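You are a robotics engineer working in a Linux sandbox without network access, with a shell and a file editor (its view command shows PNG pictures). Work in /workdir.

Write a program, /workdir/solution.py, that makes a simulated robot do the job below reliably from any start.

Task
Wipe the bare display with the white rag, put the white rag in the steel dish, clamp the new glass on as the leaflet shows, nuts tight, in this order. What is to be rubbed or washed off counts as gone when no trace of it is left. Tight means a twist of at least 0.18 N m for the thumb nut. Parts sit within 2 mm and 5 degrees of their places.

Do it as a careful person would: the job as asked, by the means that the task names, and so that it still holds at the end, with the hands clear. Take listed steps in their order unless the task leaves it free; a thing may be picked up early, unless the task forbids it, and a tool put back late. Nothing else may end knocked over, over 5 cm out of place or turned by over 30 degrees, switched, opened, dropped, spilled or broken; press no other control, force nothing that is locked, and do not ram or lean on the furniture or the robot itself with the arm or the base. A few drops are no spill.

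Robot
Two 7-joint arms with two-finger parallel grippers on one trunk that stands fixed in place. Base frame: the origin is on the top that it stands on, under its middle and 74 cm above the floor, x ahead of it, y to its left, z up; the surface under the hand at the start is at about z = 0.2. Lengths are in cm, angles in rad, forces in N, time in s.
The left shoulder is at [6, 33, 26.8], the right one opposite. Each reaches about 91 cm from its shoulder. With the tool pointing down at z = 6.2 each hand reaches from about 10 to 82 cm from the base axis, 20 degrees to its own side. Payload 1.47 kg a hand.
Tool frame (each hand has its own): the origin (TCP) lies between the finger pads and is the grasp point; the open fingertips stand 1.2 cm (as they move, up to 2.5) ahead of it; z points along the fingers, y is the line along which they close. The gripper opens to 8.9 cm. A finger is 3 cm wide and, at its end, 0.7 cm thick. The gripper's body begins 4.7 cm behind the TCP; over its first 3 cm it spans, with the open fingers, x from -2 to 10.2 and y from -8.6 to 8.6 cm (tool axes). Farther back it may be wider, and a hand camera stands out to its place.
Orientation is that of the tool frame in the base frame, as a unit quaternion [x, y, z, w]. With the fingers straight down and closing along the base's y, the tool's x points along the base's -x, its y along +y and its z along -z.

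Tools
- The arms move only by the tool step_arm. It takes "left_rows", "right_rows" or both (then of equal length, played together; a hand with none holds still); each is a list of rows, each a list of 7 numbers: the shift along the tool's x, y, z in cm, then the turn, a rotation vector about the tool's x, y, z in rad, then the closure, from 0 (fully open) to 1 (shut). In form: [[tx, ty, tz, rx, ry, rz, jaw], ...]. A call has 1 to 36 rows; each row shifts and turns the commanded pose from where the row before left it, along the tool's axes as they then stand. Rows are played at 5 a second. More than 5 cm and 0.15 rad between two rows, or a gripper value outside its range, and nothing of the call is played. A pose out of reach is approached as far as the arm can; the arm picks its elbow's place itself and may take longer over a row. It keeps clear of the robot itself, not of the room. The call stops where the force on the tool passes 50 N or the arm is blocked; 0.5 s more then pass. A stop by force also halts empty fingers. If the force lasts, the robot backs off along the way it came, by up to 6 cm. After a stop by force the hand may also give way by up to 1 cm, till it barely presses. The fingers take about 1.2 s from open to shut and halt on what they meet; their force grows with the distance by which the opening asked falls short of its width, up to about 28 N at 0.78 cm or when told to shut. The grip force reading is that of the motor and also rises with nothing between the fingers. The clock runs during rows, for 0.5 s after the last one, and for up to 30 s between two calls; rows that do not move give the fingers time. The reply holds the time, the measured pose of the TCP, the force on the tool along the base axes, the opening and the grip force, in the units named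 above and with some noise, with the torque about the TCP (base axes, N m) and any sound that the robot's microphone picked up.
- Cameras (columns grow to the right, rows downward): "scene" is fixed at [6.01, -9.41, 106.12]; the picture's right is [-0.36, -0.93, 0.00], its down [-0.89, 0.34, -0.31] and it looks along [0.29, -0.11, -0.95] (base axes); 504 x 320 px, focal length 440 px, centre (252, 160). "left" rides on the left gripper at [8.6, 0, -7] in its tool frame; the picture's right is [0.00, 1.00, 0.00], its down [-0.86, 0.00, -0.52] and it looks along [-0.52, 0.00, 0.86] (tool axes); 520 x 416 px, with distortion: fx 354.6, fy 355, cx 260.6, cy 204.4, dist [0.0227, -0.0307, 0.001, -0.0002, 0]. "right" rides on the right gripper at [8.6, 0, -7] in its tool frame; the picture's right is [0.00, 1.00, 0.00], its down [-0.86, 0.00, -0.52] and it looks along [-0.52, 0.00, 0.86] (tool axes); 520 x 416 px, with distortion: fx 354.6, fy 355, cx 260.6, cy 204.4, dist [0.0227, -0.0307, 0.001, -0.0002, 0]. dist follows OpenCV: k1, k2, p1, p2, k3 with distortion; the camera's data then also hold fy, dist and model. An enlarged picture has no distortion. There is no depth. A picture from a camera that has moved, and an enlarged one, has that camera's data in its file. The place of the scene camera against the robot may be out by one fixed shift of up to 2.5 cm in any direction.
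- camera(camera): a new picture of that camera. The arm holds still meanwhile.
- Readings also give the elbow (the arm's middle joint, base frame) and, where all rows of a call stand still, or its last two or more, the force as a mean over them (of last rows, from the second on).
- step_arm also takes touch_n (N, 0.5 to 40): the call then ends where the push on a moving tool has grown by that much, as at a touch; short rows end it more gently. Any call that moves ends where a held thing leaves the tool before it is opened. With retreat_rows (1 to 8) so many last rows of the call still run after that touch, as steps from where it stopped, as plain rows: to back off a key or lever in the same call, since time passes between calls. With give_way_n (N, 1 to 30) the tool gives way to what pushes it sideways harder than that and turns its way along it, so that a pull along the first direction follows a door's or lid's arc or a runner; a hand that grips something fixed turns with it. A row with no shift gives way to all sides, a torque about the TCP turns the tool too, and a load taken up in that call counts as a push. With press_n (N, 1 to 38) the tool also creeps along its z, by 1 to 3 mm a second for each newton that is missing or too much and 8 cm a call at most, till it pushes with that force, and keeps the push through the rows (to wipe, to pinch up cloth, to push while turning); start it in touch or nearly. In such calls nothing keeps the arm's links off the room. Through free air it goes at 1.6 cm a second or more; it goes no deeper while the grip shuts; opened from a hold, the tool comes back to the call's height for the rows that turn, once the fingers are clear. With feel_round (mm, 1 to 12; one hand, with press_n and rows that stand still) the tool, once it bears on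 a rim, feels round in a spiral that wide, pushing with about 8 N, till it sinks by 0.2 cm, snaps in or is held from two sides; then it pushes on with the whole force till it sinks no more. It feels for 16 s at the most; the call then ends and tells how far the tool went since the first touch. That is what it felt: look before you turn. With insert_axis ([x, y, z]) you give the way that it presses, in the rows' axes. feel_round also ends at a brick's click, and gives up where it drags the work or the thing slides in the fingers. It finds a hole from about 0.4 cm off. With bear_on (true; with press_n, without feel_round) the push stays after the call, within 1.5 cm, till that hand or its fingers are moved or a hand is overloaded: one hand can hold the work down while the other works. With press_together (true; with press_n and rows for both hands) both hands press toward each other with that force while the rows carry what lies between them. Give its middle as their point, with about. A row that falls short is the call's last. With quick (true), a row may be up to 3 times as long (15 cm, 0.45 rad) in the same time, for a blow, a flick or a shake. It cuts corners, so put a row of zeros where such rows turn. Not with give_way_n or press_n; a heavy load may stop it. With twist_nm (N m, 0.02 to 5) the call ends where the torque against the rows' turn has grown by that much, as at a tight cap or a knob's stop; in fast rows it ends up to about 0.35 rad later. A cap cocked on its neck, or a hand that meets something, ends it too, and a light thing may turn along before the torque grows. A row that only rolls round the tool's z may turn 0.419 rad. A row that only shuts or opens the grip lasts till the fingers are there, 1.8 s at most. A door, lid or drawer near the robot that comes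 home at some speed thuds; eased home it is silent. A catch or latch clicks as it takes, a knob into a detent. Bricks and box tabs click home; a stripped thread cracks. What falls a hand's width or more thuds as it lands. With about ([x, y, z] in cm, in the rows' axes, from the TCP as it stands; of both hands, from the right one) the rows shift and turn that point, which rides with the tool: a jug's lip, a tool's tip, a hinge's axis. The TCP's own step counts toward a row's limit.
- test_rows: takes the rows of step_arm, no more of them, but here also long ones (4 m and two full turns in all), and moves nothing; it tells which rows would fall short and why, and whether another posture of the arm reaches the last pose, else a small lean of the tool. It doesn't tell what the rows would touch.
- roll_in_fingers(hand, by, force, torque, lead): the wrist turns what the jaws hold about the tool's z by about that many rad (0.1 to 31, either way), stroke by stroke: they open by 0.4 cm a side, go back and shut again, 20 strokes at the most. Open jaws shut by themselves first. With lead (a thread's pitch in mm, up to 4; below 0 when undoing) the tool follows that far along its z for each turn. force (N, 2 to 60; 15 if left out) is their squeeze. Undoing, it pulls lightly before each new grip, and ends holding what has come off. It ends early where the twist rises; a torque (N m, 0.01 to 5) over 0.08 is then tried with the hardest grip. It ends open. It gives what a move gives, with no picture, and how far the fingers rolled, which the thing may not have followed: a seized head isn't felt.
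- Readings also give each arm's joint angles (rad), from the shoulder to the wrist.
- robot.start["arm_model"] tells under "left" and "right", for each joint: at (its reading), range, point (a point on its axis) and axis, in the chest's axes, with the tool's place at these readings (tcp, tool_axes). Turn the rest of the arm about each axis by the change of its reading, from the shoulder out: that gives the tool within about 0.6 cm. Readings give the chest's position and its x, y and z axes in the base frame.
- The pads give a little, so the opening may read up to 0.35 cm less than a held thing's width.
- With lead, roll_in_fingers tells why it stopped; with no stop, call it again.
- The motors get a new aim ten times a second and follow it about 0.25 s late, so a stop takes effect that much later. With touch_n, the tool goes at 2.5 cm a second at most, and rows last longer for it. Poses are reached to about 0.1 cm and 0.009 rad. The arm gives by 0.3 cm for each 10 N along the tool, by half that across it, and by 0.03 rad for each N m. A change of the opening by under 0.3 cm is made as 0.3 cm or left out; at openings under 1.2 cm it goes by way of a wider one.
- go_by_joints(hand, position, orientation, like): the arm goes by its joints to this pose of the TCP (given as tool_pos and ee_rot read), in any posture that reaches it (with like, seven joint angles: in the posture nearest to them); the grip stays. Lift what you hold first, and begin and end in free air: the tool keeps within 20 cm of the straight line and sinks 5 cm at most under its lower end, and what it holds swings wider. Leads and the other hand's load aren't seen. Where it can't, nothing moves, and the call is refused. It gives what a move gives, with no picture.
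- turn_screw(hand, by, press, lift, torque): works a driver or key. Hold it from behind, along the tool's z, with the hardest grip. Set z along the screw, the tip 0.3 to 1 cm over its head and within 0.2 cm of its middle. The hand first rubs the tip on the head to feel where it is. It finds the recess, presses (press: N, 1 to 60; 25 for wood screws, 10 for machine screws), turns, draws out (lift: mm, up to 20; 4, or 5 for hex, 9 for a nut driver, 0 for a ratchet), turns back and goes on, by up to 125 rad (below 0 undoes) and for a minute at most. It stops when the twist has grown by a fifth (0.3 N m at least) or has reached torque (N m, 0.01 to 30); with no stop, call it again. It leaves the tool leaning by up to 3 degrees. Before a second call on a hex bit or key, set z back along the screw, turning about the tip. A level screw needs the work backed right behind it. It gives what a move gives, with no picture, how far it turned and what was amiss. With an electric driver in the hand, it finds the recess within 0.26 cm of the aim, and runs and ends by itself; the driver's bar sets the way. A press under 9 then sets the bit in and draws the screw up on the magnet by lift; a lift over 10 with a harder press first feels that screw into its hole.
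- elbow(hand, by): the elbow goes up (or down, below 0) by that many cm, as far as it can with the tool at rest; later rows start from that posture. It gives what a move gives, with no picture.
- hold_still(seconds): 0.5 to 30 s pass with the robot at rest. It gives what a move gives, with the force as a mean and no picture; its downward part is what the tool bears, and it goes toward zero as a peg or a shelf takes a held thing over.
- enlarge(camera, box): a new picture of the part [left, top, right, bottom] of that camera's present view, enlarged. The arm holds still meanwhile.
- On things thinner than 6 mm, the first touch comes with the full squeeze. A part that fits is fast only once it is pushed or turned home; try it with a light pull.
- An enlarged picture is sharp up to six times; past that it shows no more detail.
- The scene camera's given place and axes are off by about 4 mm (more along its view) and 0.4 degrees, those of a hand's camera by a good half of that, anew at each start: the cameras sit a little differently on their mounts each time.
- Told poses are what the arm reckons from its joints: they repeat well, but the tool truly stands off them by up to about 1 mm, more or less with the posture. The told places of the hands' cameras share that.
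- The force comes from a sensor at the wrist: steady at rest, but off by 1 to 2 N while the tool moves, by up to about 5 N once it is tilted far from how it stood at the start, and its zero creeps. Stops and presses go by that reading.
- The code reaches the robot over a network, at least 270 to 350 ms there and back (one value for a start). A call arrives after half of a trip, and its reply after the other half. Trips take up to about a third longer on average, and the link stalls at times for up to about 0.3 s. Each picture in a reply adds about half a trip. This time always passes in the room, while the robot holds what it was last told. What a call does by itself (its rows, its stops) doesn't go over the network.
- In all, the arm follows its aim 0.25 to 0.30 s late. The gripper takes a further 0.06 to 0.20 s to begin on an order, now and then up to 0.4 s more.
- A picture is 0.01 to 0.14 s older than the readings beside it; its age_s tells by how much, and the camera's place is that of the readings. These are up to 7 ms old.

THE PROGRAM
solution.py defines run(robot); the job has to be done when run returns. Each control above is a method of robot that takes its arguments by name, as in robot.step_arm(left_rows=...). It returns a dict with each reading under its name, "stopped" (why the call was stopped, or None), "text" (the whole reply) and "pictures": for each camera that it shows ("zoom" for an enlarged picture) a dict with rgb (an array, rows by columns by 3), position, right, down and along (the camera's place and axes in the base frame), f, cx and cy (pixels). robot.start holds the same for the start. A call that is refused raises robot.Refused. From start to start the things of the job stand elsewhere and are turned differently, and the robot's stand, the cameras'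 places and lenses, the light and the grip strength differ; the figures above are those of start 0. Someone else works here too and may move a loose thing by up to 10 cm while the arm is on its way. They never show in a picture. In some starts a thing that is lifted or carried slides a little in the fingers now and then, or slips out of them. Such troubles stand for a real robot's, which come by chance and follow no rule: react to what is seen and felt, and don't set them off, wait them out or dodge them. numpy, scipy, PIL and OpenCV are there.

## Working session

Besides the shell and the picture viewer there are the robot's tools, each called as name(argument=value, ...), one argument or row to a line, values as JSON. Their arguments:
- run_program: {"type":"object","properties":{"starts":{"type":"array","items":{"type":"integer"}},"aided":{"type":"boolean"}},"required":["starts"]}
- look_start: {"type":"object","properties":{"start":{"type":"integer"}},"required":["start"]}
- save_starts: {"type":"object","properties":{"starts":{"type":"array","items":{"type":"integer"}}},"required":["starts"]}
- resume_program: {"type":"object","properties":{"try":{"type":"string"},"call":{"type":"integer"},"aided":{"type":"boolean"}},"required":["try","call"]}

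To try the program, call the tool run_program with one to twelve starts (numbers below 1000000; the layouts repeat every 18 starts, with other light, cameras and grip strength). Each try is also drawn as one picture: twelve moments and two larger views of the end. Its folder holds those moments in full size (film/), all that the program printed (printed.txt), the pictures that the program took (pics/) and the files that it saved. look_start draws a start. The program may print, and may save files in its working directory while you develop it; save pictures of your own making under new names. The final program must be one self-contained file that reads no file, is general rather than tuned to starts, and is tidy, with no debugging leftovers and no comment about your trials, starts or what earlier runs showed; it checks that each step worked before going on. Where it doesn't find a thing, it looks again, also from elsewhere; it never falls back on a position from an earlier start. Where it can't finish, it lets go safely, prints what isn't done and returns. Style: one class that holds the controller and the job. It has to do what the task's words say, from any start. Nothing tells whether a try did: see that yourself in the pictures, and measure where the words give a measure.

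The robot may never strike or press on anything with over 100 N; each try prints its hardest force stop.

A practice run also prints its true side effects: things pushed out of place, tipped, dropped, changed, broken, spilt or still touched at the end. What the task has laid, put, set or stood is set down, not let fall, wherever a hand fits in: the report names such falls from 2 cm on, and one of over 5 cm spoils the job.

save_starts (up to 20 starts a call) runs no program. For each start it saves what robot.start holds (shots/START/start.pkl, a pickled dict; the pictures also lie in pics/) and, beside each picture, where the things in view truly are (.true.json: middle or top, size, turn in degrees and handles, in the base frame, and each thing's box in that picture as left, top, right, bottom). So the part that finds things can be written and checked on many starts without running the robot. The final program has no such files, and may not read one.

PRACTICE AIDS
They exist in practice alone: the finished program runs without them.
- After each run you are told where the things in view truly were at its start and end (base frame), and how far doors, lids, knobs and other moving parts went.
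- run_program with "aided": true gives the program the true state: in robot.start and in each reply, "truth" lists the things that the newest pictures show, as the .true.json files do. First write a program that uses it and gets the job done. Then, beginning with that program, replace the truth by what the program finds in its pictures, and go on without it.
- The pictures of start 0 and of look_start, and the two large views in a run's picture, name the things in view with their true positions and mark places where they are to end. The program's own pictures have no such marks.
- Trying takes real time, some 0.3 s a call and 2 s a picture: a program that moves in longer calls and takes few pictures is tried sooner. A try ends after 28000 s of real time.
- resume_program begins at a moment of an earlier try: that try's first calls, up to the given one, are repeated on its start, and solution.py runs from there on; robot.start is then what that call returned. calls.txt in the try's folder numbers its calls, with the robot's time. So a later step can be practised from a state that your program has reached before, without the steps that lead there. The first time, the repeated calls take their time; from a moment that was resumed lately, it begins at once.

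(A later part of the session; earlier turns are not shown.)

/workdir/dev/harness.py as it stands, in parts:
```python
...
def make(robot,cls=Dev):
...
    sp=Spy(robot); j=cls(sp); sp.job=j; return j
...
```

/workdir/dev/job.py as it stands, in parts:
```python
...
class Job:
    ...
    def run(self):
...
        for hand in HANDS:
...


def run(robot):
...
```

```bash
        undone = next((what for what, *step in self.steps() if not self.persist(*step)), None)
        self.persist(self.recover)
        for hand in HANDS:
            self.persist(self.park, hand)
        print("The job is done." if undone is None else f"Not done: {undone}, and all that follows.")


def run(robot):
    Job(robot).run()
E
python3 - <<'E'
p='/workdir/src/b_geom.py'; s=open(p).read()
s=s.replace('''def fingertip(''','''def distance_to(outline, points):
    """How far level points lie outside an outline; below zero within it."""
    corners = np.reshape(outline, (-1, 2))
    sides = np.roll(corners, -1, 0) - corners
    ways = points[..., None, :] - corners
    share = np.clip((ways * sides).sum(-1) / np.maximum((sides ** 2).sum(-1), 1e-9), 0, 1)
    distance = np.linalg.norm(ways - share[..., None] * sides, axis=-1).min(-1)
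    crosses = (ways[..., 1] < 0) != (ways[..., 1] < sides[:, 1])
    ahead = (ways[..., 0] * sides[:, 1] < ways[..., 1] * sides[:, 0]) == (sides[:, 1] > 0)
    return np.where((crosses & ahead).sum(-1) % 2, -distance, distance)


def fingertip(''')
open(p,'w').write(s)
E
cat > dev/harness.py <<'E'
import sys,pickle,time,os; sys.path.insert(0,os.path.dirname(os.path.abspath(__file__)))
from job import *
import job as J
np.set_printoptions(precision=2,suppress=True,linewidth=200)
NAMES={'rag':'white rag','dish':'steel dish','end guide':'end guide','display':'bare display','glass':'cover glass','pad':'silicone pad','pressure plate':'pressure plate','washer':'nylon washer','nut':'thumb nut'}
def P(T): return '(%.2f %.2f %.2f %.1f° t%.1f)'%(*T[:3,3],np.degrees(heading_of(T)),np.degrees(tilt_of(T)))
class Dev(Job):
    count=0; tag='v'; skip=()
    def __init__(s,robot):
        s.truth={}; s.t0=time.time(); s.seen=[]
        super().__init__(robot); s.note(robot.start)
    def note(s,r):
        s.seen=r.get('truth') or []
        for t in s.seen:
            c=t.get('centre') or t.get('top'); s.truth[(t['name'],)+tuple(np.round(np.array(c[:2])/4))]=t
    def true(s,kind,pose):
        c=[t for t in s.seen if t['name']==NAMES.get(kind.name) and 'centre' in t]
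        if not c: return ''
        t=min(c,key=lambda t:np.hypot(*(np.array(t['centre'][:2])-pose[:2,3])))
        return 'TRUE %s %s y%s t%s'%(t['centre'][:2],t.get('foot_top_z'),t.get('yaw'),t.get('tilt'))
    def say(s,*a): print('[%6.1f|%5.0f]'%(s.state['time'],time.time()-s.t0),*a)
    def call(s,control,**a):
        try: r=super().call(control,**a)
        except s.robot.Refused as e:
            s.say('   REFUSED',control,str(e)[:200],{k:np.round(v,2).tolist() for k,v in a.items() if k in('position','like')}); raise
        except RuntimeError:
            s.say('   LOST in',control,s.state['stopped'],[s.state[h+'_tool_pos'] for h in HANDS],[s.width(h) for h in HANDS]); raise
        if control=='go_by_joints':
            d=np.abs(s.joints(a['hand'])-a['like']).max()
            if d>0.25: s.say('   posture off',d.round(2),np.array(a['like']),s.joints(a['hand']))
        if control=='roll_in_fingers': s.say('   roll',a['hand'],a['by'],r.get('fingers rolled'),r.get('strokes'),r['stopped'],P(s.tool(a['hand'])))
        elif r['stopped'] and not('touch_n' in a and 'as much as was asked' in r['stopped']): s.say('   STOPPED',control,r['stopped'][:200])
        if 'feel_round' in a: s.say('   FELT',{k:v for k,v in r.items() if not k.startswith(('left','right','chest','text','pict','time','stopped','truth'))})
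        return r
    def look(s,hand):
        v=super().look(hand); s.count+=1
        d={k:getattr(v,k) for k in('hand','tool','opening','told','focal','centre','lens','arms')}
        d.update(rgb=v.rgb.astype(np.uint8),truth=list(s.truth.values()),now=s.seen,time=s.state['time'],mount=s.mount[hand],leaflet=s.leaflet,jig=s.jig.get(hand),aim=s.aim[hand],cast=v.cast)
        d['load']=None if s.load[hand] is None else (s.load[hand].kind.name,s.load[hand].in_hand)
        pickle.dump(d,open(f'v{s.count:03d}_{s.tag}_{sys._getframe(1).f_code.co_name}.pkl','wb'))
        return v
    def persist(s,step,*a):
        k=[x.kind.name.split()[-1] for x in a if hasattr(x,'kind')]
        s.tag=k[0] if k else step.__name__.split('_')[-1]
        if step.__name__ in s.skip: return True
        s.say('==',step.__name__,*k); ok=super().persist(step,*a)
        if step.__name__=='measure_jig': h=a[0][0]; s.say('  jig',P(s.jig[h]),s.mount[h][:3,3],np.degrees(turn_of(s.mount[h])))
        if step.__name__=='survey': s.say('  leaflet',s.leaflet is not None and P(s.leaflet))
        return ok
    def spot(s,thing,views,reach=None,*a,**k):
        ok=super().spot(thing,views,reach,*a,**k)
        s.say('  spot',s.count,thing.kind.name,reach,ok,P(thing.pose) if thing.pose is not None else None,' '.join('%.2f+%.2f/%.2f'%(x.score,x.support,x.seen) for x in SEEN[:3]),s.true(thing.kind,thing.pose) if ok and reach else ''); SEEN.clear()
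        return ok
    def take(s,thing,plan):
        s.say('  take',plan.arm,P(plan.pose),'open %.1f merit %.2f'%(plan.opening,plan.merit)); super().take(thing,plan)
    def grip(s,hand,o):
        w=super().grip(hand,o)
        if w>o+0.15: s.say('  grip',w,s.state[hand+'_grasp_force'],P(s.tool(hand)))
        return w
    def lower(s,hand,z,*a,**k):
        t=super().lower(hand,z,*a,**k); L=s.load[hand]
        if t or L: s.say('  lower to %.2f'%z,'touch' if t else 'free','%.2f'%s.tool(hand)[2,3],'part %.2f'%(s.tool(hand)@L.in_hand)[2,3] if L else '')
        return t
    def check_hold(s,hand):
        L=s.load[hand]; before=L.in_hand
        try: return super().check_hold(hand)
        finally:
            f=HELD[-1]; s.say('  hold',s.count,P(inverse(before)@inverse(s.tool(hand))@f.raw),'%.2f/%.2f'%(f.support,f.seen),'at',P(f.raw),s.true(L.kind,f.raw))
    def sits_at(s,thing,hand,goal):
        ok=super().sits_at(thing,hand,goal); f=FITS[-1]
        s.say('  sits',s.count,ok,P(inverse(goal)@f.pose),'%.2f/%.2f'%(f.support,f.seen),s.true(thing.kind,goal)); return ok
    def put_aside(s,arm,goals=None):
        t=s.load[arm[0]]; super().put_aside(arm,goals); s.say('  aside',P(t.pose))
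SEEN=[];HELD=[];FITS=[]
def _wrap():
    a,b,c=J.sightings,J.held_pose,J.fit
    def sightings(*x,**k): r=a(*x,**k); SEEN.extend(r); SEEN.sort(key=lambda s:-s.score-s.support); return r
    def held_pose(*x,**k): r=b(*x,**k); r.raw=r.pose; HELD.append(r); return r
    def fit(*x,**k): r=c(*x,**k); FITS[:]=[r]; return r
    J.sightings,J.held_pose,J.fit=sightings,held_pose,fit
class Spy:
    def __init__(s,r): s.r=r; s.job=None
    def __getattr__(s,n):
        a=getattr(s.r,n)
        if n in('camera','enlarge'):
            def f(**k):
                r=a(**k); s.job.note(r); return r
            return f
        return a
class Tee:
    def __init__(s): s.f=open('log.txt','w',buffering=1); s.o=sys.stdout; s.on=False
    def write(s,t):
        s.f.write(t)
        if t.startswith(('Mishap','Not done','The job')): s.o.write(t+'\n')
    def flush(s): pass
def make(robot,cls=Dev):
    sys.stdout=Tee(); _wrap()
    sp=Spy(robot); j=cls(sp); sp.job=j; return j
def load(f):
    d=pickle.load(open(f,'rb')); d['rgb']=d['rgb'].astype(np.float32); return Record(**d)
E
cat > dev/off.py <<'E'
from harness import *
import glob,os
START=pickle.load(open('/workdir/shots/0/start.pkl','rb'))
class Fake:
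    start=START
    class Refused(Exception): pass
KINDS={k.name:k for k in (BED,RAG,DISH,GUIDE,DISPLAY,GLASS,PAD,PLATE,WASHER,NUT)}
def offjob():
    return Job(Fake())
def dload(j,f):
    v=load(f)
    if not hasattr(v,'arms'):
        v.arms={h:(pointing_down(0,-200,0,0) if h=='right' else pointing_down(0,200,0,0),np.array([j.links[h].points[0]]+[(0,300,0)]*6,float)) for h in HANDS}
    if hasattr(v,'mount'): j.mount[v.hand]=v.mount; j.leaflet=v.leaflet; j.cast[v.hand]=v.cast
    j.load[v.hand]=Record(kind=KINDS.get(v.load[0],PAD),in_hand=v.load[1]) if v.load else None
    v.file=f
    return j.develop(v)
def truths(v,kind,now=False):
    if kind is BED:
        r=[t for t in v.truth if t['name']=='white rag'][0]['centre']; return [level(round(r[0]-10.9),round(r[1]+6.4),1.4,np.pi/2)]
    return [level(*t['centre'][:2],np.mean(t.get('foot_top_z',[.2,2.1]))-kind.size[2]/2,np.radians(t.get('yaw',0))+(np.pi if kind is GUIDE else 0)) for t in (v.now if now else v.truth) if t['name']==NAMES[kind.name]]
def draw(v,kind,pose,im=None,sc=1):
    if im is None: im=cv2.resize(np.ascontiguousarray(np.clip(v.rgb*1.3,0,255)[...,::-1]).astype(np.uint8),None,fx=sc,fy=sc,interpolation=cv2.INTER_CUBIC)
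    e=find_edges(v,kind,pose,0.05)
    for p,w,o,s in zip(project(v,apply(pose,e.points)),e.weight,e.offset,e.seen):
        cv2.circle(im,tuple(np.round(((p+.5)*sc-.5)*8).astype(int)),8,(0,255,0) if w>0.15 and abs(o)<1.2 else (0,0,255) if s else (255,0,255),-1,cv2.LINE_AA,3)
    return im
def grid(ims,cols,f='/workdir/dev/m.png'):
    ims=list(ims)
    while len(ims)%cols: ims.append(ims[0]*0)
    cv2.imwrite(f,np.vstack([np.hstack(ims[i:i+cols]) for i in range(0,len(ims),cols)]))
RUNS=sorted(glob.glob('/workdir/runs/01[78]_*'))
E
cat > dev/p1.py <<'E'
from off import *
for r in RUNS:
    j=offjob(); F=sorted(glob.glob(r+'/v*survey.pkl')); V=[dload(j,f) for f in F]; t0=time.time()
    it=iter(V); j.look_from=lambda *a:next(it,None)
    def nosearch(t): print('   SEARCH',t.kind.name); t.pose=truths(V[-1],t.kind)[0]
    j.search=nosearch
    j.survey()
    L=[t for t in V[-1].truth if t['name']=='leaflet'][0]; T=level(*L['centre'][:2],0,np.radians(L['yaw']))@frame((0,-9.65,0))
    print(r[-12:],'leaflet',j.leaflet is not None and P(inverse(T)@j.leaflet),' '.join('%s %.2f'%(t.kind.name[:4],min(apart(t.pose,x) for x in truths(V[-1],t.kind))) for t in j.things),'%.0fs'%(time.time()-t0))
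    jig=at_height(truths(V[-1],BED)[0],0); j.jig={'left':jig,'right':jig}
    j.state['right_joint angles']=j.posture('right','folded',pointing_down(*PARKING[ARMS[0]],0)).tolist()
    t0=time.time(); out=[]
    any_way=np.pi/4*np.array([0,4,2,6,1,3,5,7])
    todo=[(j.all_of(RAG)[0],j.turned(DISPLAY,lifted(j.lying(j.all_of(DISPLAY)[0]),.3)))]
    for k,al,tu in ((GUIDE,-GUIDE_ALONG,[0]),(DISPLAY,0,[np.pi]),(GLASS,0,[0,np.pi]),(PAD,0,[0,np.pi]),(PLATE,0,[0,np.pi]),(WASHER,0,any_way),(NUT,0,any_way)):
        ts=sorted(j.all_of(k),key=lambda t:t.pose[1,3])
        for i,t in enumerate(ts): todo.append((t,[jig@level((-9.6,9.6)[i] if len(ts)>1 else al,0,k.seat,a) for a in tu]))
    for t,goals in todo:
        p=j.plan(t,goals); rel=''
        if p is None:
            try: p=j.plan_relay(t,goals); rel='RELAY '
            except RuntimeError: out.append(t.kind.name+' NONE'); continue
        out.append('%s%s %s%s o%.1f w%.1f g%.1f'%(rel,t.kind.name[:4],p.arm[0][0],p.arm[1][0],-p.in_hand[0,3],p.opening-t.kind.size[1],j.finger_room(j.obstacles(t),p.pose,p.opening,t.kind.held)))
        t.pose=goals[0] if t.kind is not RAG else j.all_of(DISH)[0].pose
    print('    ',' | '.join(out),'%.0fs'%(time.time()-t0))
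E
sh dev/build.sh && python3 dev/p1.py
```

```text
/017_start13 leaflet (0.53 0.26 0.00 -1.0° t0.0) jig 0.30 dish 0.29 rag 0.06 disp 0.33 glas 0.32 end  0.12 pad 0.13 pres 0.32 wash 0.17 wash 0.20 nut 0.28 nut 0.24 9s
     rag rf o-0.0 w1.9 g1.2 | end  rf o0.0 w1.4 g2.0 | disp lu o-0.0 w1.4 g2.0 | glas lu o-0.0 w1.4 g2.0 | pad rf o-0.0 w1.4 g2.0 | pres rf o2.4 w1.4 g2.0 | wash rf o-0.0 w1.4 g2.0 | wash rf o-0.0 w1.4 g2.0 | nut lu o-0.0 w1.4 g1.1 | nut lu o-0.0 w1.4 g2.0 4s
s/017_start7 leaflet (0.15 0.34 0.00 -1.0° t0.0) jig 0.16 dish 0.16 rag 0.08 disp 0.16 glas 0.18 end  0.42 pad 0.35 pres 0.46 wash 0.34 wash 0.23 nut 0.59 nut 0.23 9s
     rag rf o-0.0 w1.9 g0.9 | end  rf o-0.0 w1.4 g2.0 | disp lu o0.0 w1.4 g2.0 | glas rf o-0.0 w1.4 g2.0 | pad rf o-0.0 w1.4 g2.0 | pres rf o7.0 w0.7 g-0.5 | wash rf o-0.0 w1.4 g2.0 | wash rf o-0.0 w1.4 g2.0 | nut rf o-0.0 w1.4 g0.8 | nut rf o-0.0 w1.4 g2.0 5s
s/018_start0 leaflet (-0.22 0.03 0.00 0.0° t0.0) jig 0.11 dish 0.20 rag 0.04 disp 0.03 glas 0.02 end  0.88 pad 0.17 pres 0.23 wash 0.24 wash 0.35 nut 0.05 nut 0.07 9s
     rag rf o-0.0 w1.9 g0.8 | end  rf o0.0 w1.4 g2.0 | disp lu o0.0 w1.4 g2.0 | glas lu o-0.0 w1.4 g2.0 | pad rf o-0.0 w1.4 g2.0 | pres rf o2.4 w1.4 g2.0 | wash rf o-0.0 w1.4 g2.0 | wash rf o-0.0 w1.4 g2.0 | nut lu o-0.0 w1.4 g2.0 | nut rf o-0.0 w1.4 g2.0 5s
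s/018_start1 leaflet (0.28 0.10 0.00 -1.0° t0.0) jig 0.11 dish 0.01 rag 0.41 disp 0.16 glas 0.13 end  0.17 pad 0.16 pres 0.20 wash 0.13 wash 0.17 nut 0.09 nut 0.11 9s
     rag lu o-0.0 w1.9 g0.9 | end  rf o0.0 w1.4 g2.0 | disp lu o0.0 w1.4 g2.0 | glas lu o-0.0 w1.4 g2.0 | pad rf o-0.0 w1.4 g2.0 | pres rf o2.4 w1.4 g2.0 | wash rf o-0.0 w1.4 g2.0 | wash rf o-0.0 w1.4 g2.0 | nut rf o-0.0 w1.4 g1.3 | nut lu o-0.0 w1.4 g2.0 4s
/018_start12 leaflet (1.10 0.06 0.00 1.0° t0.0) jig 0.23 dish 0.18 rag 0.29 disp 0.23 glas 0.32 end  0.15 pad 0.14 pres 0.14 wash 0.20 wash 0.15 nut 0.20 nut 0.19 9s
     rag lu o-0.0 w1.9 g0.8 | end  rf o0.0 w1.4 g2.0 | disp lu o0.0 w1.4 g0.8 | glas lu o-0.0 w1.4 g2.0 | pad rf o-0.0 w1.4 g2.0 | pres rf o2.4 w1.4 g2.0 | wash rf o-0.0 w1.4 g2.0 | wash lu o-0.0 w1.4 g2.0 | nut lu o-0.0 w1.4 g0.9 | nut rf o-0.0 w1.4 g1.2 5s
   SEARCH nut
/018_start14 leaflet (0.02 0.64 0.00 -0.0° t0.0) jig 0.16 dish 0.19 rag 0.74 disp 0.09 glas 0.07 end  0.44 pad 0.48 pres 0.58 wash 0.46 wash 0.09 nut 0.29 nut 0.00 9s
     rag lu o-0.0 w1.9 g1.2 | end  rf o-0.0 w1.4 g2.0 | disp lu o0.0 w1.4 g2.0 | glas lu o-0.0 w1.4 g2.0 | pad rf o-0.0 w1.4 g2.0 | pres rf o2.4 w1.4 g2.0 | wash rf o-0.0 w1.4 g2.0 | wash lu o-0.7 w1.4 g0.7 | nut lu o-0.0 w1.4 g1.1 | nut lu o-0.0 w1.4 g2.0 4s
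/018_start15 leaflet (0.30 0.40 0.00 1.0° t0.0) jig 0.06 dish 0.09 rag 0.18 disp 0.05 glas 0.10 end  0.12 pad 0.23 pres 0.28 wash 0.18 wash 0.23 nut 0.11 nut 0.07 9s
     rag rf o-0.0 w1.9 g1.1 | end  rf o0.0 w1.4 g2.0 | disp lu o0.0 w1.4 g2.0 | glas lu o-0.0 w1.4 g2.0 | pad rf o-0.0 w1.4 g2.0 | pres rf o2.4 w1.4 g2.0 | wash rf o-0.0 w1.4 g2.0 | wash rf o-0.0 w1.4 g2.0 | nut lu o-0.0 w1.4 g2.0 | nut lu o-0.0 w1.4 g2.0 5s
/018_start17 leaflet (0.32 0.47 0.00 0.0° t0.0) jig 0.27 dish 0.38 rag 0.51 disp 0.40 glas 0.31 end  0.23 pad 0.48 pres 0.42 wash 0.52 wash 0.48 nut 0.35 nut 0.31 9s
     rag rf o-0.0 w1.9 g1.1 | end  rf o-0.0 w1.4 g2.0 | disp lu o-0.0 w1.4 g2.0 | glas rf o-0.0 w1.4 g2.0 | pad rf o-0.0 w1.4 g2.0 | pres rf o2.4 w1.4 g2.0 | wash rf o-0.0 w1.4 g2.0 | wash rf o-0.0 w1.4 g2.0 | nut rf o0.7 w1.4 g0.7 | nut lu o-0.0 w1.4 g2.0 5s
s/018_start2 leaflet (-0.44 0.33 0.00 -2.0° t0.0) jig 0.22 dish 0.14 rag 0.53 disp 0.12 glas 0.21 end  0.24 pad 0.26 pres 0.43 wash 0.36 wash 0.39 nut 0.33 nut 0.14 9s
     rag lu o-0.0 w1.9 g1.3 | end  rf o-0.0 w1.4 g2.0 | disp lu o0.0 w1.4 g2.0 | glas lu o-0.0 w1.4 g2.0 | pad rf o-0.0 w1.4 g2.0 | pres rf o2.4 w1.4 g2.0 | wash rf o-0.0 w1.4 g2.0 | wash rf o-0.0 w1.4 g2.0 | nut lu o-0.0 w1.4 g0.8 | nut lu o-0.0 w1.4 g1.1 5s
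s/018_start5 leaflet (0.95 0.57 0.00 0.0° t0.0) jig 0.23 dish 0.16 rag 0.10 disp 0.38 glas 0.20 end  0.15 pad 0.20 pres 0.29 wash 0.25 wash 0.34 nut 0.20 nut 0.14 9s
     rag rf o-0.0 w1.9 g1.1 | end  rf o-0.0 w1.4 g2.0 | disp lu o-0.0 w1.4 g1.8 | glas lu o-0.0 w1.4 g2.0 | pad rf o-0.0 w1.4 g2.0 | pres rf o2.4 w1.4 g2.0 | wash rf o-0.0 w1.4 g2.0 | wash lu o-0.0 w1.4 g2.0 | nut rf o-0.0 w1.4 g2.0 | nut lu o-0.0 w1.4 g2.0 5s
s/018_start6 leaflet (0.53 0.22 0.00 -0.0° t0.0) jig 0.29 dish 0.29 rag 0.14 disp 0.24 glas 0.16 end  0.09 pad 0.24 pres 0.24 wash 0.28 wash 0.20 nut 0.22 nut 0.20 8s
     rag rf o-0.0 w1.9 g0.9 | end  rf o-0.0 w1.4 g2.0 | disp lu o-0.0 w1.4 g2.0 | glas lu o-0.0 w1.4 g2.0 | pad rf o-0.0 w1.4 g2.0 | pres rf o2.4 w1.4 g2.0 | wash rf o-0.0 w1.4 g2.0 | wash rf o-0.0 w1.4 g2.0 | nut lu o-0.0 w1.4 g2.0 | nut lu o-0.0 w1.4 g2.0 4s
s/018_start8 leaflet (0.76 -0.04 0.00 1.0° t0.0) jig 0.23 dish 0.20 rag 0.27 disp 0.28 glas 0.27 end  0.35 pad 0.29 pres 0.30 wash 0.30 wash 0.36 nut 0.19 nut 0.22 9s
     rag rf o-0.0 w1.9 g0.8 | end  rf o-0.0 w1.4 g2.0 | disp lu o-0.0 w1.4 g2.0 | glas lu o-0.0 w1.4 g2.0 | pad rf o0.0 w1.4 g2.0 | pres rf o2.4 w1.4 g2.0 | wash rf o-0.0 w1.4 g2.0 | wash rf o-0.0 w1.4 g2.0 | nut lu o-0.0 w1.4 g1.1 | nut lu o-0.0 w1.4 g2.0 5s
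```

```bash
cd /workdir && cat > dev/build.sh <<'E'
cd /workdir; cat src/*.py > dev/job.py
case "$1" in
 final) cp dev/job.py solution.py;;
 dev) { cat dev/job.py; echo; echo "import sys,pickle,time,os; J=Record()"; sed -e '1,3d' -e 's/a,b,c=J.sightings,J.held_pose,J.fit/G=globals(); a,b,c=G["sightings"],G["held_pose"],G["fit"]/' -e 's/J.sightings,J.held_pose,J.fit=sightings,held_pose,fit/G.update(sightings=sightings,held_pose=held_pose,fit=fit)/' dev/harness.py; echo "def run(robot):"; echo "    j=make(robot); j.skip=\"$2\".split()"; echo "    j.run()"; } > solution.py;;
esac
python3 -c "import ast;ast.parse(open('/workdir/solution.py').read())"
E
sh dev/build.sh dev && tail -5 solution.py && wc -l src/*.py && python3 -m pyflakes dev/job.py 2>/dev/null | head
```

```text
def load(f):
    d=pickle.load(open(f,'rb')); d['rgb']=d['rgb'].astype(np.float32); return Record(**d)
def run(robot):
    j=make(robot); j.skip="".split()
    j.run()
   38 src/a_head.py
   93 src/b_geom.py
   77 src/b_parts.py
  264 src/b_sight.py
  302 src/c_motion.py
  160 src/d_vision.py
   87 src/e_plan.py
  149 src/f_handle.py
  151 src/g_job.py
 1321 total
```

run_program(
  starts=[0,1,7,12],
  aided=true,
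)

```text
start 0: the program ran to its end; ended at 404 s after 180 calls; force stops 0; side effects: none; picture: runs/021_start0/film.png
truly, at the start (base frame, cm): white rag middle [38.9, -31.4, 1.5], its own corners [[40.5, -28.7, 2.2], [41.4, -29.4, 1.6], [41.2, -29.4, 1.0], [39.9, -29.1, 0.5]], 31% lying open; bare display middle [25.2, -6.4, 1.5], turned -3.0 degrees; dish top [41.5, -19.8, 0.6], turned -90.0 degrees; end guide middle [29.3, -68.9, 0.7], turned 98.0 degrees; cover glass middle [25.8, 4.6, 1.4], turned -3.0 degrees; silicone pad middle [39.5, -45.8, 0.6], turned 40.0 degrees; pressure plate middle [19.2, -51.3, 0.6], turned 13.0 degrees; nylon washer middle [39.6, -36.8, 0.5], turned -12.0 degrees; nylon washer middle [34.6, -54.9, 0.5], turned 113.0 degrees; thumb nut middle [47.2, -4.2, 0.9], turned 62.0 degrees; thumb nut middle [42.7, 9.1, 0.9], turned -75.0 degrees; steel dish middle [41.5, -19.8, 1.3], turned -90.0 degrees; glass rest middle [25.6, -0.4, 0.8], turned -93.0 degrees; leaflet middle [61.4, -36.8, 13.5], turned -101.0 degrees; stock carton middle [65.1, 26.4, 7.5], turned 3.0 degrees; stock carton middle [65.3, 26.7, 4.5], turned 0.0 degrees
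truly, at the end (base frame, cm): white rag middle [41.9, -19.4, 1.5], its own corners [[39.7, -23.0, 1.0], [39.4, -23.5, 1.9], [38.5, -16.1, 1.5], [40.7, -15.4, 1.1]], 54% lying open; bare display middle [27.9, -25.1, 2.0], turned -90.0 degrees; dish top [41.5, -19.8, 0.6], turned -90.0 degrees; end guide middle [27.9, -31.6, 2.0], turned -90.0 degrees; cover glass middle [25.9, 4.6, 1.4], turned -3.0 degrees; silicone pad middle [39.5, -45.8, 0.6], turned 40.0 degrees; pressure plate middle [19.2, -51.3, 0.6], turned 13.0 degrees; nylon washer middle [39.6, -36.8, 0.5], turned -12.0 degrees; nylon washer middle [34.6, -54.9, 0.5], turned 113.0 degrees; thumb nut middle [47.2, -4.2, 0.9], turned 62.0 degrees; thumb nut middle [42.7, 9.1, 0.9], turned -75.0 degrees
Mishap: the fingers did not close on the glass.
Mishap: the fingers did not close on the glass.
Mishap: the fingers did not close on the glass.
Mishap: the fingers did not close on the glass.
Mishap: the fingers did not close on the glass.
Mishap: the fingers did not close on the glass.
Not done: placing the glass, and all that follows.

start 1: the program ran to its end; ended at 332 s after 164 calls; force stops 0; side effects: none; picture: runs/021_start1/film.png
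truly, at the start (base frame, cm): white rag middle [38.9, -26.3, 1.5], its own corners [[40.6, -23.7, 2.2], [41.4, -24.4, 1.6], [41.2, -24.4, 1.0], [39.9, -24.1, 0.5]], 31% lying open; bare display middle [27.8, 4.2, 1.5], turned -7.0 degrees; dish top [41.5, -14.8, 0.6], turned -90.0 degrees; end guide middle [29.5, -52.3, 0.8], turned -50.0 degrees; cover glass middle [29.2, 15.1, 1.4], turned -7.0 degrees; silicone pad middle [44.2, -38.4, 0.6], turned -108.0 degrees; pressure plate middle [19.9, -42.7, 0.6], turned -97.0 degrees; nylon washer middle [52.5, -52.1, 0.5], turned 175.0 degrees; nylon washer middle [36.6, -57.0, 0.5], turned 56.0 degrees; thumb nut middle [40.3, 7.3, 0.9], turned -169.0 degrees; thumb nut middle [45.6, -4.8, 0.9], turned -149.0 degrees; steel dish middle [41.5, -14.8, 1.3], turned -90.0 degrees; glass rest middle [28.6, 10.1, 0.8], turned -97.0 degrees; leaflet middle [64.0, -27.3, 13.5], turned -98.0 degrees
truly, at the end (base frame, cm): white rag middle [41.0, -12.5, 1.5], its own corners [[43.7, -9.1, 2.6], [43.4, -10.0, 3.5], [42.8, -16.5, 1.5], [43.2, -16.1, 1.1]], 51% lying open; dish top [41.5, -14.8, 0.6], turned -90.0 degrees; cover glass middle [29.6, 13.2, 1.4], turned -10.0 degrees; silicone pad middle [44.2, -38.4, 0.6], turned -108.0 degrees; pressure plate middle [19.9, -42.7, 0.6], turned -97.0 degrees; nylon washer middle [52.5, -52.1, 0.5], turned 175.0 degrees; nylon washer middle [36.6, -57.0, 0.5], turned 56.0 degrees; thumb nut middle [40.3, 7.3, 0.9], turned -169.0 degrees; thumb nut middle [45.6, -4.8, 0.9], turned -149.0 degrees; glass rest middle [28.6, 10.1, 0.8], turned -97.0 degrees
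Mishap: the fingers did not close on the glass.
Mishap: the fingers did not close on the glass.
Mishap: the fingers did not close on the glass.
Mishap: the fingers did not close on the glass.
Mishap: the fingers did not close on the glass.
Mishap: the glass slipped out of the fingers.
Not done: placing the glass, and all that follows.

start 7: the program ran to its end; ended at 334 s after 161 calls; force stops 0; side effects: none; picture: runs/021_start7/film.png
truly, at the start (base frame, cm): white rag middle [38.9, -21.4, 1.5], its own corners [[40.6, -18.7, 2.2], [41.4, -19.4, 1.6], [41.2, -19.4, 1.0], [39.9, -19.1, 0.5]], 31% lying open; bare display middle [29.6, 9.2, 1.5], turned 23.0 degrees; dish top [41.5, -9.8, 0.6], turned -90.0 degrees; end guide middle [23.1, -55.1, 0.8], turned -136.0 degrees; cover glass middle [25.2, 19.3, 1.4], turned 23.0 degrees; silicone pad middle [38.8, -32.7, 0.6], turned -115.0 degrees; pressure plate middle [19.7, -34.1, 0.6], turned -88.0 degrees; nylon washer middle [44.5, -44.9, 0.5], turned 93.0 degrees; nylon washer middle [31.8, -49.5, 0.5], turned -41.0 degrees; thumb nut middle [33.5, 0.3, 0.9], turned 75.0 degrees; thumb nut middle [42.0, 7.1, 0.9], turned 33.0 degrees; leaflet middle [65.3, -14.0, 13.5], turned -94.0 degrees; steel dish middle [41.5, -9.8, 1.3], turned -90.0 degrees; glass rest middle [27.2, 14.7, 0.8], turned -67.0 degrees
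truly, at the end (base frame, cm): white rag middle [41.1, -10.0, 1.3], its own corners [[44.4, -7.0, 1.3], [43.9, -6.6, 2.0], [42.8, -13.9, 1.6], [42.6, -14.3, 0.9]], 54% lying open; bare display middle [28.0, -15.0, 2.0], turned -90.0 degrees; dish top [41.5, -9.8, 0.6], turned -90.0 degrees; end guide middle [28.0, -21.5, 2.0], turned -90.0 degrees; cover glass middle [25.3, 19.2, 1.4], turned 23.0 degrees; silicone pad middle [38.8, -32.7, 0.6], turned -115.0 degrees; pressure plate middle [19.7, -34.1, 0.6], turned -88.0 degrees; nylon washer middle [44.5, -44.9, 0.5], turned 93.0 degrees; thumb nut middle [33.5, 0.3, 0.9], turned 75.0 degrees; thumb nut middle [42.0, 7.1, 0.9], turned 33.0 degrees; glass rest middle [27.2, 14.7, 0.8], turned -67.0 degrees; stock carton middle [65.1, 36.4, 7.5], turned 3.0 degrees; stock carton middle [65.3, 36.7, 4.5], turned 0.0 degrees; stock carton middle [65.5, 37.0, 1.5], turned -2.0 degrees
Mishap: the fingers did not close on the glass.
Mishap: the fingers did not close on the glass.
Mishap: the fingers did not close on the glass.
Mishap: the fingers did not close on the glass.
Mishap: the fingers did not close on the glass.
Mishap: the fingers did not close on the glass.
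Not done: placing the glass, and all that follows.

start 12: the program ran to its end; ended at 932 s after 288 calls; force stops 0; side effects: none; picture: runs/021_start12/film.png
truly, at the start (base frame, cm): white rag middle [38.9, -21.3, 1.5], its own corners [[40.6, -18.7, 2.2], [41.4, -19.4, 1.6], [41.2, -19.4, 1.0], [39.9, -19.1, 0.5]], 31% lying open; bare display middle [24.4, 1.8, 1.5], turned 17.0 degrees; dish top [41.5, -9.8, 0.6], turned -90.0 degrees; end guide middle [47.1, -45.8, 0.8], turned 50.0 degrees; cover glass middle [21.3, 12.3, 1.4], turned 17.0 degrees; silicone pad middle [35.6, -36.0, 0.6], turned -113.0 degrees; pressure plate middle [24.7, -41.1, 0.6], turned -86.0 degrees; nylon washer middle [45.4, -21.3, 0.5], turned 80.0 degrees; nylon washer middle [39.3, -26.1, 0.5], turned -143.0 degrees; thumb nut middle [19.3, -18.8, 0.8], turned 79.0 degrees; thumb nut middle [45.1, 1.0, 0.9], turned -46.0 degrees; leaflet middle [63.0, -8.0, 13.5], turned -80.0 degrees; steel dish middle [41.5, -9.8, 1.3], turned -90.0 degrees; glass rest middle [22.7, 7.5, 0.8], turned -73.0 degrees; stock carton middle [65.1, 36.4, 7.5], turned 3.0 degrees; stock carton middle [65.3, 36.7, 4.5], turned 0.0 degrees
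truly, at the end (base frame, cm): white rag middle [40.8, -10.4, 1.3], its own corners [[43.0, -6.4, 1.7], [42.3, -6.9, 3.1], [43.4, -13.7, 1.9], [43.8, -13.9, 1.0]], 55% lying open; bare display middle [28.0, -15.1, 2.0], turned -90.0 degrees; dish top [41.5, -9.8, 0.6], turned -90.0 degrees; end guide middle [28.0, -21.6, 2.0], turned -90.0 degrees; cover glass middle [28.0, -15.1, 2.2], turned 90.0 degrees; silicone pad middle [28.0, -14.9, 2.6], turned -90.0 degrees; pressure plate middle [27.9, -15.0, 3.3], turned -90.0 degrees; thumb nut middle [28.0, -24.6, 4.9], turned 34.0 degrees; thumb nut middle [28.0, -5.4, 4.9], turned 146.0 degrees; stock carton middle [65.1, 36.4, 7.5], turned 3.0 degrees; stock carton middle [65.3, 36.7, 4.5], turned 0.0 degrees; stock carton middle [65.5, 37.0, 1.5], turned -2.0 degrees
Mishap: the nut hangs askew in the fingers.
The job is done.
```

```bash
cd /workdir && cut -c1-230 runs/021_start12/log.txt | sed 's/^\[ *\([0-9]*\)\.[0-9]| *\([0-9]*\)\]/\1|\2/'
```

```text
0|0 == survey
31|42   spot 4 jig None True (27.80 -14.87 1.39 89.9° t0.2) 0.83+1.00/1.00 
31|42   spot 4 dish None True (41.33 -9.78 0.13 89.9° t0.1) 0.86+0.60/1.00 
31|43   spot 4 rag None True (38.72 -21.39 0.19 -0.1° t0.1) 0.62+0.27/1.00 
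31|50   spot 4 display None True (24.18 1.88 1.19 16.5° t0.4) 0.76+0.99/1.00 
31|52   spot 4 glass None True (21.02 12.45 1.22 16.6° t0.6) 0.77+1.00/1.00 
31|55   spot 4 end guide None True (47.16 -45.91 0.19 -130.8° t0.4) 0.87+0.95/1.00 
31|57   spot 4 pad None True (35.48 -36.03 0.13 67.1° t0.9) 0.82+1.00/1.00 0.49+0.53/1.00 
31|61   spot 4 pressure plate None True (24.58 -41.05 0.09 93.8° t0.8) 0.80+0.98/1.00 
31|61   spot 4 washer None True (45.37 -21.48 0.18 0.0° t0.0) 0.85+0.90/1.00 0.70+0.90/1.00 
31|61   spot 4 washer None True (39.27 -26.22 0.19 0.0° t0.0) 0.85+0.90/1.00 0.70+0.90/1.00 0.45+0.23/1.00 
31|62   spot 4 nut None True (44.92 1.09 0.21 0.0° t0.0) 0.85+0.73/1.00 
31|62   spot 4 nut None True (19.40 -18.61 0.20 -0.0° t0.0) 0.85+0.73/1.00 0.85+0.56/1.00 
31|62   leaflet (53.75 -10.75 0.00 -79.0° t0.0)
31|62 == measure_jig
54|89   jig (27.94 -14.85 0.00 89.4° t0.0) [ 0.21  0.   -0.26] [-0.13  0.23 -0.05]
54|89 == measure_jig
74|118   jig (27.94 -15.03 0.00 89.8° t0.0) [-0.03  0.12 -0.01] [-0.   -0.05 -0.  ]
74|118 == wipe_display
79|124   spot 13 rag 1.0 True (38.73 -20.70 0.20 0.1° t0.1) 0.97+1.00/1.00 0.97+1.00/1.00 0.95+1.00/1.00 TRUE [38.9, -21.3] None yNone tNone
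79|124   take ('left', 'upright') (38.72 -21.39 3.28 -75.1° t0.0) open 6.8 merit 4.19
89|144   grip 1.01 26.8 (38.74 -20.70 3.40 -75.2° t0.1)
94|175   spot 14 display 1.0 False (24.18 1.88 1.19 16.5° t0.4) 0.22+0.46/0.82 
94|177   spot 14 display 12.0 False (24.18 1.88 1.19 16.5° t0.4) 0.22+0.63/0.65 0.20+0.40/0.81 
99|212   spot 15 display 14.0 True (24.29 1.82 1.25 16.4° t1.4) 0.80+0.98/1.00 0.80+0.82/1.00 TRUE [24.4, 1.8] [1.3, 1.6] y17.0 t0
105|244   spot 16 display 1.0 True (24.33 1.79 1.23 16.5° t0.1) 0.21+0.94/0.91 TRUE [24.4, 1.8] [1.3, 1.6] y17.0 t0
115|294   lower to 4.38 touch 4.86 part 1.78
132|400   spot 17 display 1.0 True (24.33 1.74 1.22 16.3° t0.4) 0.65+0.99/0.82 TRUE [24.4, 1.8] [1.3, 1.6] y17.0 t0
139|433   lower to 4.37 touch 4.81 part 1.73
156|549   spot 18 display 1.0 True (24.33 1.72 1.22 16.4° t0.3) 0.64+0.99/0.82 TRUE [24.4, 1.8] [1.3, 1.6] y17.0 t0
156|549 == stow_rag
162|581   spot 19 dish 1.0 True (41.52 -9.78 -0.00 89.9° t0.1) 0.73+0.89/0.88 TRUE [41.5, -9.8] [0.2, 2.4] y-90.0 t0
170|613   lower to 3.37 touch 3.86 part 0.78
173|626 == place_on_jig guide
183|636   spot 21 end guide 1.0 True (47.09 -45.60 0.26 -130.9° t0.1) 0.88+0.91/1.00 TRUE [47.1, -45.8] [0.2, 1.4] y50.0 t0
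183|636   take ('right', 'folded') (47.16 -45.91 2.39 49.2° t0.0) open 8.2 merit 3.90
192|645   grip 6.79 21.5 (47.13 -45.60 2.40 49.0° t0.1)
194|650   hold 22 (0.10 -0.01 0.06 -0.2° t0.3) 0.89/1.00 at (47.03 -45.68 7.65 -131.1° t0.3) TRUE [47.1, -45.8] [7.6, 8.8] y50.0 t0
203|671   hold 23 (0.21 -0.07 0.00 -0.0° t0.3) 0.89/1.00 at (27.91 -21.19 3.05 89.3° t0.2) TRUE [27.9, -21.3] [3.0, 4.2] y-90.0 t0
208|679   lower to 3.08 touch 3.59 part 1.46
211|684   sits 24 True (-0.01 -0.05 0.01 0.0° t0.7) 0.94/1.00 TRUE [28.0, -21.5] [1.4, 2.6] y-90.0 t0
211|684 == place_on_jig display
217|691   spot 25 display 1.0 True (24.39 1.85 1.23 16.0° t0.4) 0.67+0.84/1.00 TRUE [24.4, 1.8] [1.3, 1.6] y17.0 t0
217|691   take ('right', 'folded') (24.33 1.72 3.32 -163.6° t0.0) open 6.4 merit 2.89
226|700   grip 5.67 17.1 (24.34 1.88 3.35 -164.1° t0.1)
227|704   hold 26 (0.11 -0.04 0.01 -0.3° t0.3) 0.97/1.00 at (24.47 1.85 7.82 15.6° t0.2) TRUE [24.5, 1.9] [7.8, 8.1] y16.0 t0
233|714   hold 27 (-0.21 0.08 0.02 -0.1° t0.2) 0.92/1.00 at (28.02 -14.67 3.11 -90.6° t0.4) TRUE [28.0, -14.8] [3.0, 3.4] y-90.0 t0
237|719   lower to 3.30 touch 4.56 part 2.58
255|751    FELT {'the right tool went since the first touch': [-0.05, -0.14, -0.24]}
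259|757   sits 28 True (0.11 -0.04 -0.03 -0.2° t0.5) 0.83/1.00 TRUE [27.9, -15.1] [1.8, 2.1] y-90.0 t0
259|757 == place_on_jig glass
271|771   spot 29 glass 1.0 True (21.20 12.35 1.26 16.5° t0.2) 0.97+1.00/1.00 0.38+0.29/1.00 0.37+0.24/1.00 TRUE [21.3, 12.3] [1.3, 1.5] y17.0 t0
271|771   take ('left', 'upright') (21.02 12.45 3.36 -163.4° t0.0) open 7.1 merit 3.76
280|779   grip 5.71 18.9 (21.19 12.33 3.36 -163.2° t0.3)
281|784   hold 30 (0.01 -0.06 0.01 0.2° t0.1) 0.92/1.00 at (21.19 12.33 7.78 17.0° t0.2) TRUE [21.2, 12.4] [7.8, 7.9] y17.0 t0
287|794   hold 31 (0.04 0.15 -0.03 0.2° t0.2) 0.99/1.00 at (27.79 -14.97 3.00 89.7° t0.2) TRUE [27.9, -15.0] [3.0, 3.2] y90.0 t0
291|799   lower to 3.74 touch 4.18 part 2.11
294|805   sits 32 True (0.00 -0.02 -0.01 0.2° t0.1) 0.99/1.00 TRUE [28.0, -15.0] [2.1, 2.3] y90.0 t0
294|805 == place_on_jig pad
302|814   spot 33 pad 1.0 True (35.61 -35.80 0.27 66.8° t0.5) 0.98+1.00/1.00 0.60+0.53/1.00 TRUE [35.6, -36.0] [0.2, 0.9] y-113.0 t0
302|814   take ('right', 'folded') (35.48 -36.03 2.52 67.1° t0.0) open 6.9 merit 3.87
312|824   grip 5.35 15.2 (35.62 -35.79 2.56 66.6° t0.3)
314|828   hold 34 (-0.11 -0.01 -0.13 -0.1° t0.6) 0.88/1.00 at (35.54 -35.93 7.34 66.6° t0.7) TRUE [35.6, -36.1] [7.5, 8.2] y-113.0 t0
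319|838   hold 35 (-0.03 -0.03 -0.01 0.4° t0.8) 0.87/1.00 at (27.96 -14.90 3.12 89.8° t1.1) TRUE [28.0, -14.9] [3.2, 4.0] y-90.0 t0
323|843   lower to 4.24 touch 4.61 part 2.14
326|848   sits 36 True (0.01 -0.01 -0.02 -0.3° t0.8) 0.91/1.00 TRUE [28.0, -14.9] [2.2, 3.0] y-90.0 t0
326|848 == place_on_jig plate
331|853   spot 37 pressure plate 1.0 True (24.71 -40.93 0.19 93.8° t0.4) 0.78+0.95/0.91 TRUE [24.7, -41.1] [0.2, 1.0] y-86.0 t0
331|853   take ('right', 'folded') (24.42 -38.65 2.61 93.8° t0.0) open 6.4 merit 2.89
340|863   grip 5.0 22.2 (24.56 -38.52 2.70 93.7° t0.2)
342|868   hold 38 (-0.05 -0.04 -0.12 -0.2° t0.4) 0.95/0.58 at (24.75 -40.95 7.39 93.5° t0.4) TRUE [24.8, -41.2] [7.4, 8.2] y-86.0 t0
347|875   hold 39 (-0.01 -0.03 0.02 0.1° t0.5) 0.89/0.66 at (27.93 -14.84 6.22 89.3° t0.4) TRUE [28.0, -14.9] [6.2, 7.1] y-90.0 t0
353|884   lower to 4.91 touch 5.46 part 2.95
356|889   sits 40 True (-0.05 0.04 0.02 0.0° t0.1) 0.66/0.92 TRUE [28.0, -15.0] [2.9, 3.7] y-90.0 t0
356|889 == place_on_jig washer
362|897   spot 41 washer 1.0 True (39.28 -26.03 0.20 -0.0° t0.0) 0.96+0.81/1.00 0.00+0.00/0.90 0.00+0.00/1.00 TRUE [39.3, -26.1] [0.2, 0.7] y-143.0 t0
362|897   take ('right', 'folded') (39.27 -26.22 2.77 60.0° t0.0) open 3.4 merit 4.20
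369|904   lower to 2.12 touch 2.69 
373|908   grip 1.85 13.7 (39.30 -26.01 2.83 59.9° t0.3)
374|913   hold 42 (-0.02 -0.03 -0.01 0.0° t0.8) 0.85/1.00 at (39.29 -26.07 7.21 60.0° t0.8) TRUE [39.3, -26.1] [7.2, 7.7] y-143.0 t0
379|921   hold 43 (-0.07 0.01 0.01 0.0° t0.3) 0.83/1.00 at (27.85 -24.49 6.23 89.2° t0.5) TRUE [27.9, -24.6] [6.2, 6.7] y-114.0 t0
384|929   lower to 5.76 touch 6.31 part 3.73
387|934   sits 44 True (0.09 -0.05 0.11 0.0° t0.4) 0.90/1.00 TRUE [27.9, -24.6] [3.7, 4.2] y-112.0 t0
387|934 == place_on_jig washer
393|942   spot 45 washer 1.0 True (45.34 -21.24 0.21 -0.0° t0.1) 0.98+0.81/1.00 0.00+0.00/1.00 0.00+0.00/1.00 TRUE [45.4, -21.3] [0.2, 0.7] y80.0 t0
393|942   take ('right', 'folded') (45.37 -21.48 2.77 105.0° t0.0) open 3.4 merit 4.19
400|949   lower to 2.12 touch 2.70 
403|953   grip 1.93 16.5 (45.36 -21.28 2.86 105.0° t0.3)
405|957   hold 46 (0.02 -0.08 -0.05 -0.0° t0.1) 0.90/1.00 at (45.36 -21.22 7.16 105.0° t0.3) TRUE [45.4, -21.3] [7.1, 7.6] y88.0 t0
409|964   hold 47 (0.04 0.04 0.03 0.0° t0.7) 0.79/1.00 at (28.00 -5.21 6.26 89.4° t1.0) TRUE [28.0, -5.3] [6.2, 6.7] y73.0 t0
413|968   lower to 5.76 touch 8.43 part 5.84
428|1015    STOPPED step_arm stopped in row 3 (right hand): it sank and bears again, or is held from two sides; the commanded pose is now the measured one
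428|1015    FELT {'the right tool went since the first touch': [-0.14, -0.05, -0.18]}
431|1025   sits 48 True (-0.03 0.14 0.14 0.0° t0.3) 0.85/1.00 TRUE [27.9, -5.4] [3.7, 4.2] y68.0 t0
431|1025 == place_on_jig nut
437|1033   spot 49 nut 1.0 True (19.05 -18.65 0.23 -0.0° t0.2) 0.97+0.62/1.00 0.05+0.08/1.00 TRUE [19.3, -18.8] [-0.1, 1.7] y79.0 t8
437|1033   take ('right', 'folded') (19.40 -18.61 2.97 180.0° t0.0) open 4.2 merit 4.02
447|1043   grip 2.73 16.4 (19.06 -18.62 3.00 179.9° t0.1)
449|1047   hold 50 (-0.26 -0.03 -0.07 0.0° t5.5) 0.90/1.00 at (19.28 -18.62 7.00 179.9° t5.6) TRUE [19.2, -18.7] [6.7, 8.6] y77.0 t8
453|1055   hold 51 (0.06 -0.01 -0.06 -0.0° t2.9) 0.96/1.00 at (27.85 -24.41 6.15 89.4° t2.9) TRUE [27.9, -24.4] [6.1, 7.7] y-13.0 t3
Mishap: the nut hangs askew in the fingers.
461|1066   lower to 5.91 free 5.93 part 3.02
465|1072   lower to 2.08 touch 3.17 part 0.26
468|1076   aside (27.94 -31.96 0.20 0.0° t0.0)
472|1082   spot 52 nut 1.0 True (28.08 -31.88 0.23 -0.0° t0.2) 0.97+0.92/1.00 0.04+0.08/1.00 TRUE [28.1, -32.1] [0.2, 1.6] y-105.0 t0
472|1082   take ('right', 'folded') (27.94 -31.96 2.97 0.0° t0.0) open 4.2 merit 4.19
481|1092   grip 2.59 13.5 (28.06 -31.88 2.96 -0.0° t0.2)
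483|1097   hold 53 (-0.19 0.08 -0.07 0.0° t1.1) 0.92/1.00 at (27.89 -31.76 6.99 -0.0° t1.2) TRUE [28.1, -31.9] [7.1, 8.5] y-112.0 t0
488|1106   hold 54 (-0.01 -0.07 -0.02 0.0° t1.0) 0.92/1.00 at (27.93 -24.46 6.16 89.2° t1.0) TRUE [28.0, -24.4] [6.3, 7.7] y-23.0 t0
492|1112   lower to 7.18 touch 8.53 part 5.67
496|1121    STOPPED step_arm stopped in row 3 (right hand): it sank and bears again, or is held from two sides; the commanded pose is now the measured one
496|1121    FELT {'the right tool went since the first touch': [0.1, -0.21, -1.04]}
499|1125   sits 55 True (-0.06 -0.13 -0.00 -0.0° t0.2) 0.90/1.00 TRUE [28.0, -24.6] [4.8, 6.2] y-22.0 t0
499|1125 == place_on_jig nut
506|1134   spot 56 nut 1.0 True (45.08 1.06 0.22 0.0° t0.1) 0.96+0.96/1.00 0.05+0.10/1.00 TRUE [45.1, 1.0] [0.2, 1.6] y-46.0 t0
506|1134   take ('right', 'folded') (44.92 1.09 2.97 135.0° t0.0) open 4.2 merit 4.20
516|1143   grip 2.8 21.3 (45.08 1.03 2.99 135.0° t0.3)
518|1148   hold 57 (-0.14 -0.06 -0.05 -0.0° t0.7) 0.95/0.79 at (45.23 0.95 6.99 135.0° t0.6) TRUE [45.1, 1.0] [7.0, 8.5] y-46.0 t0
522|1155   hold 58 (0.05 0.03 0.01 0.0° t1.5) 0.98/1.00 at (28.01 -5.26 6.26 89.5° t1.3) TRUE [28.1, -5.1] [6.3, 7.8] y-91.0 t0
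525|1160   lower to 7.07 touch 8.53 part 5.71
531|1169    STOPPED step_arm stopped in row 3 (right hand): it sank and bears again, or is held from two sides; the commanded pose is now the measured one
531|1169    FELT {'the right tool went since the first touch': [-0.12, -0.31, -1.08]}
533|1174   sits 59 True (-0.10 0.06 0.08 -0.0° t0.2) 0.90/1.00 TRUE [28.0, -5.4] [4.8, 6.2] y-92.0 t0
533|1174 == turn_nut nut
604|1272    roll right 31.0 17.802 7 None (27.95 -24.58 7.31 -31.7° t0.1)
666|1366    roll right 13.613926535897932 13.614 6 None (27.91 -24.56 7.12 87.6° t0.2)
667|1369 == turn_nut nut
737|1454    roll right 31.0 16.93 6 None (27.96 -5.42 7.27 18.8° t1.2)
799|1541    roll right 31.0 15.882 6 None (27.90 -5.44 6.99 7.8° t1.5)
853|1633    roll right 23.73666776461628 6.859 6 the twist at the wrist rose to the torque asked for (27.98 -5.46 6.80 168.4° t1.1)
855|1637 == turn_nut nut
902|1717    roll right 31.0 3.979 6 the twist at the wrist rose to the torque asked for (27.97 -24.58 7.12 40.7° t0.5)
903|1720 == turn_nut nut
924|1749    roll right 31.0 0.175 2 the twist at the wrist rose to the torque asked for (27.98 -5.23 7.05 77.9° t0.2)
925|1752 == recover
925|1752 == park
925|1752 == park
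The job is done.
```

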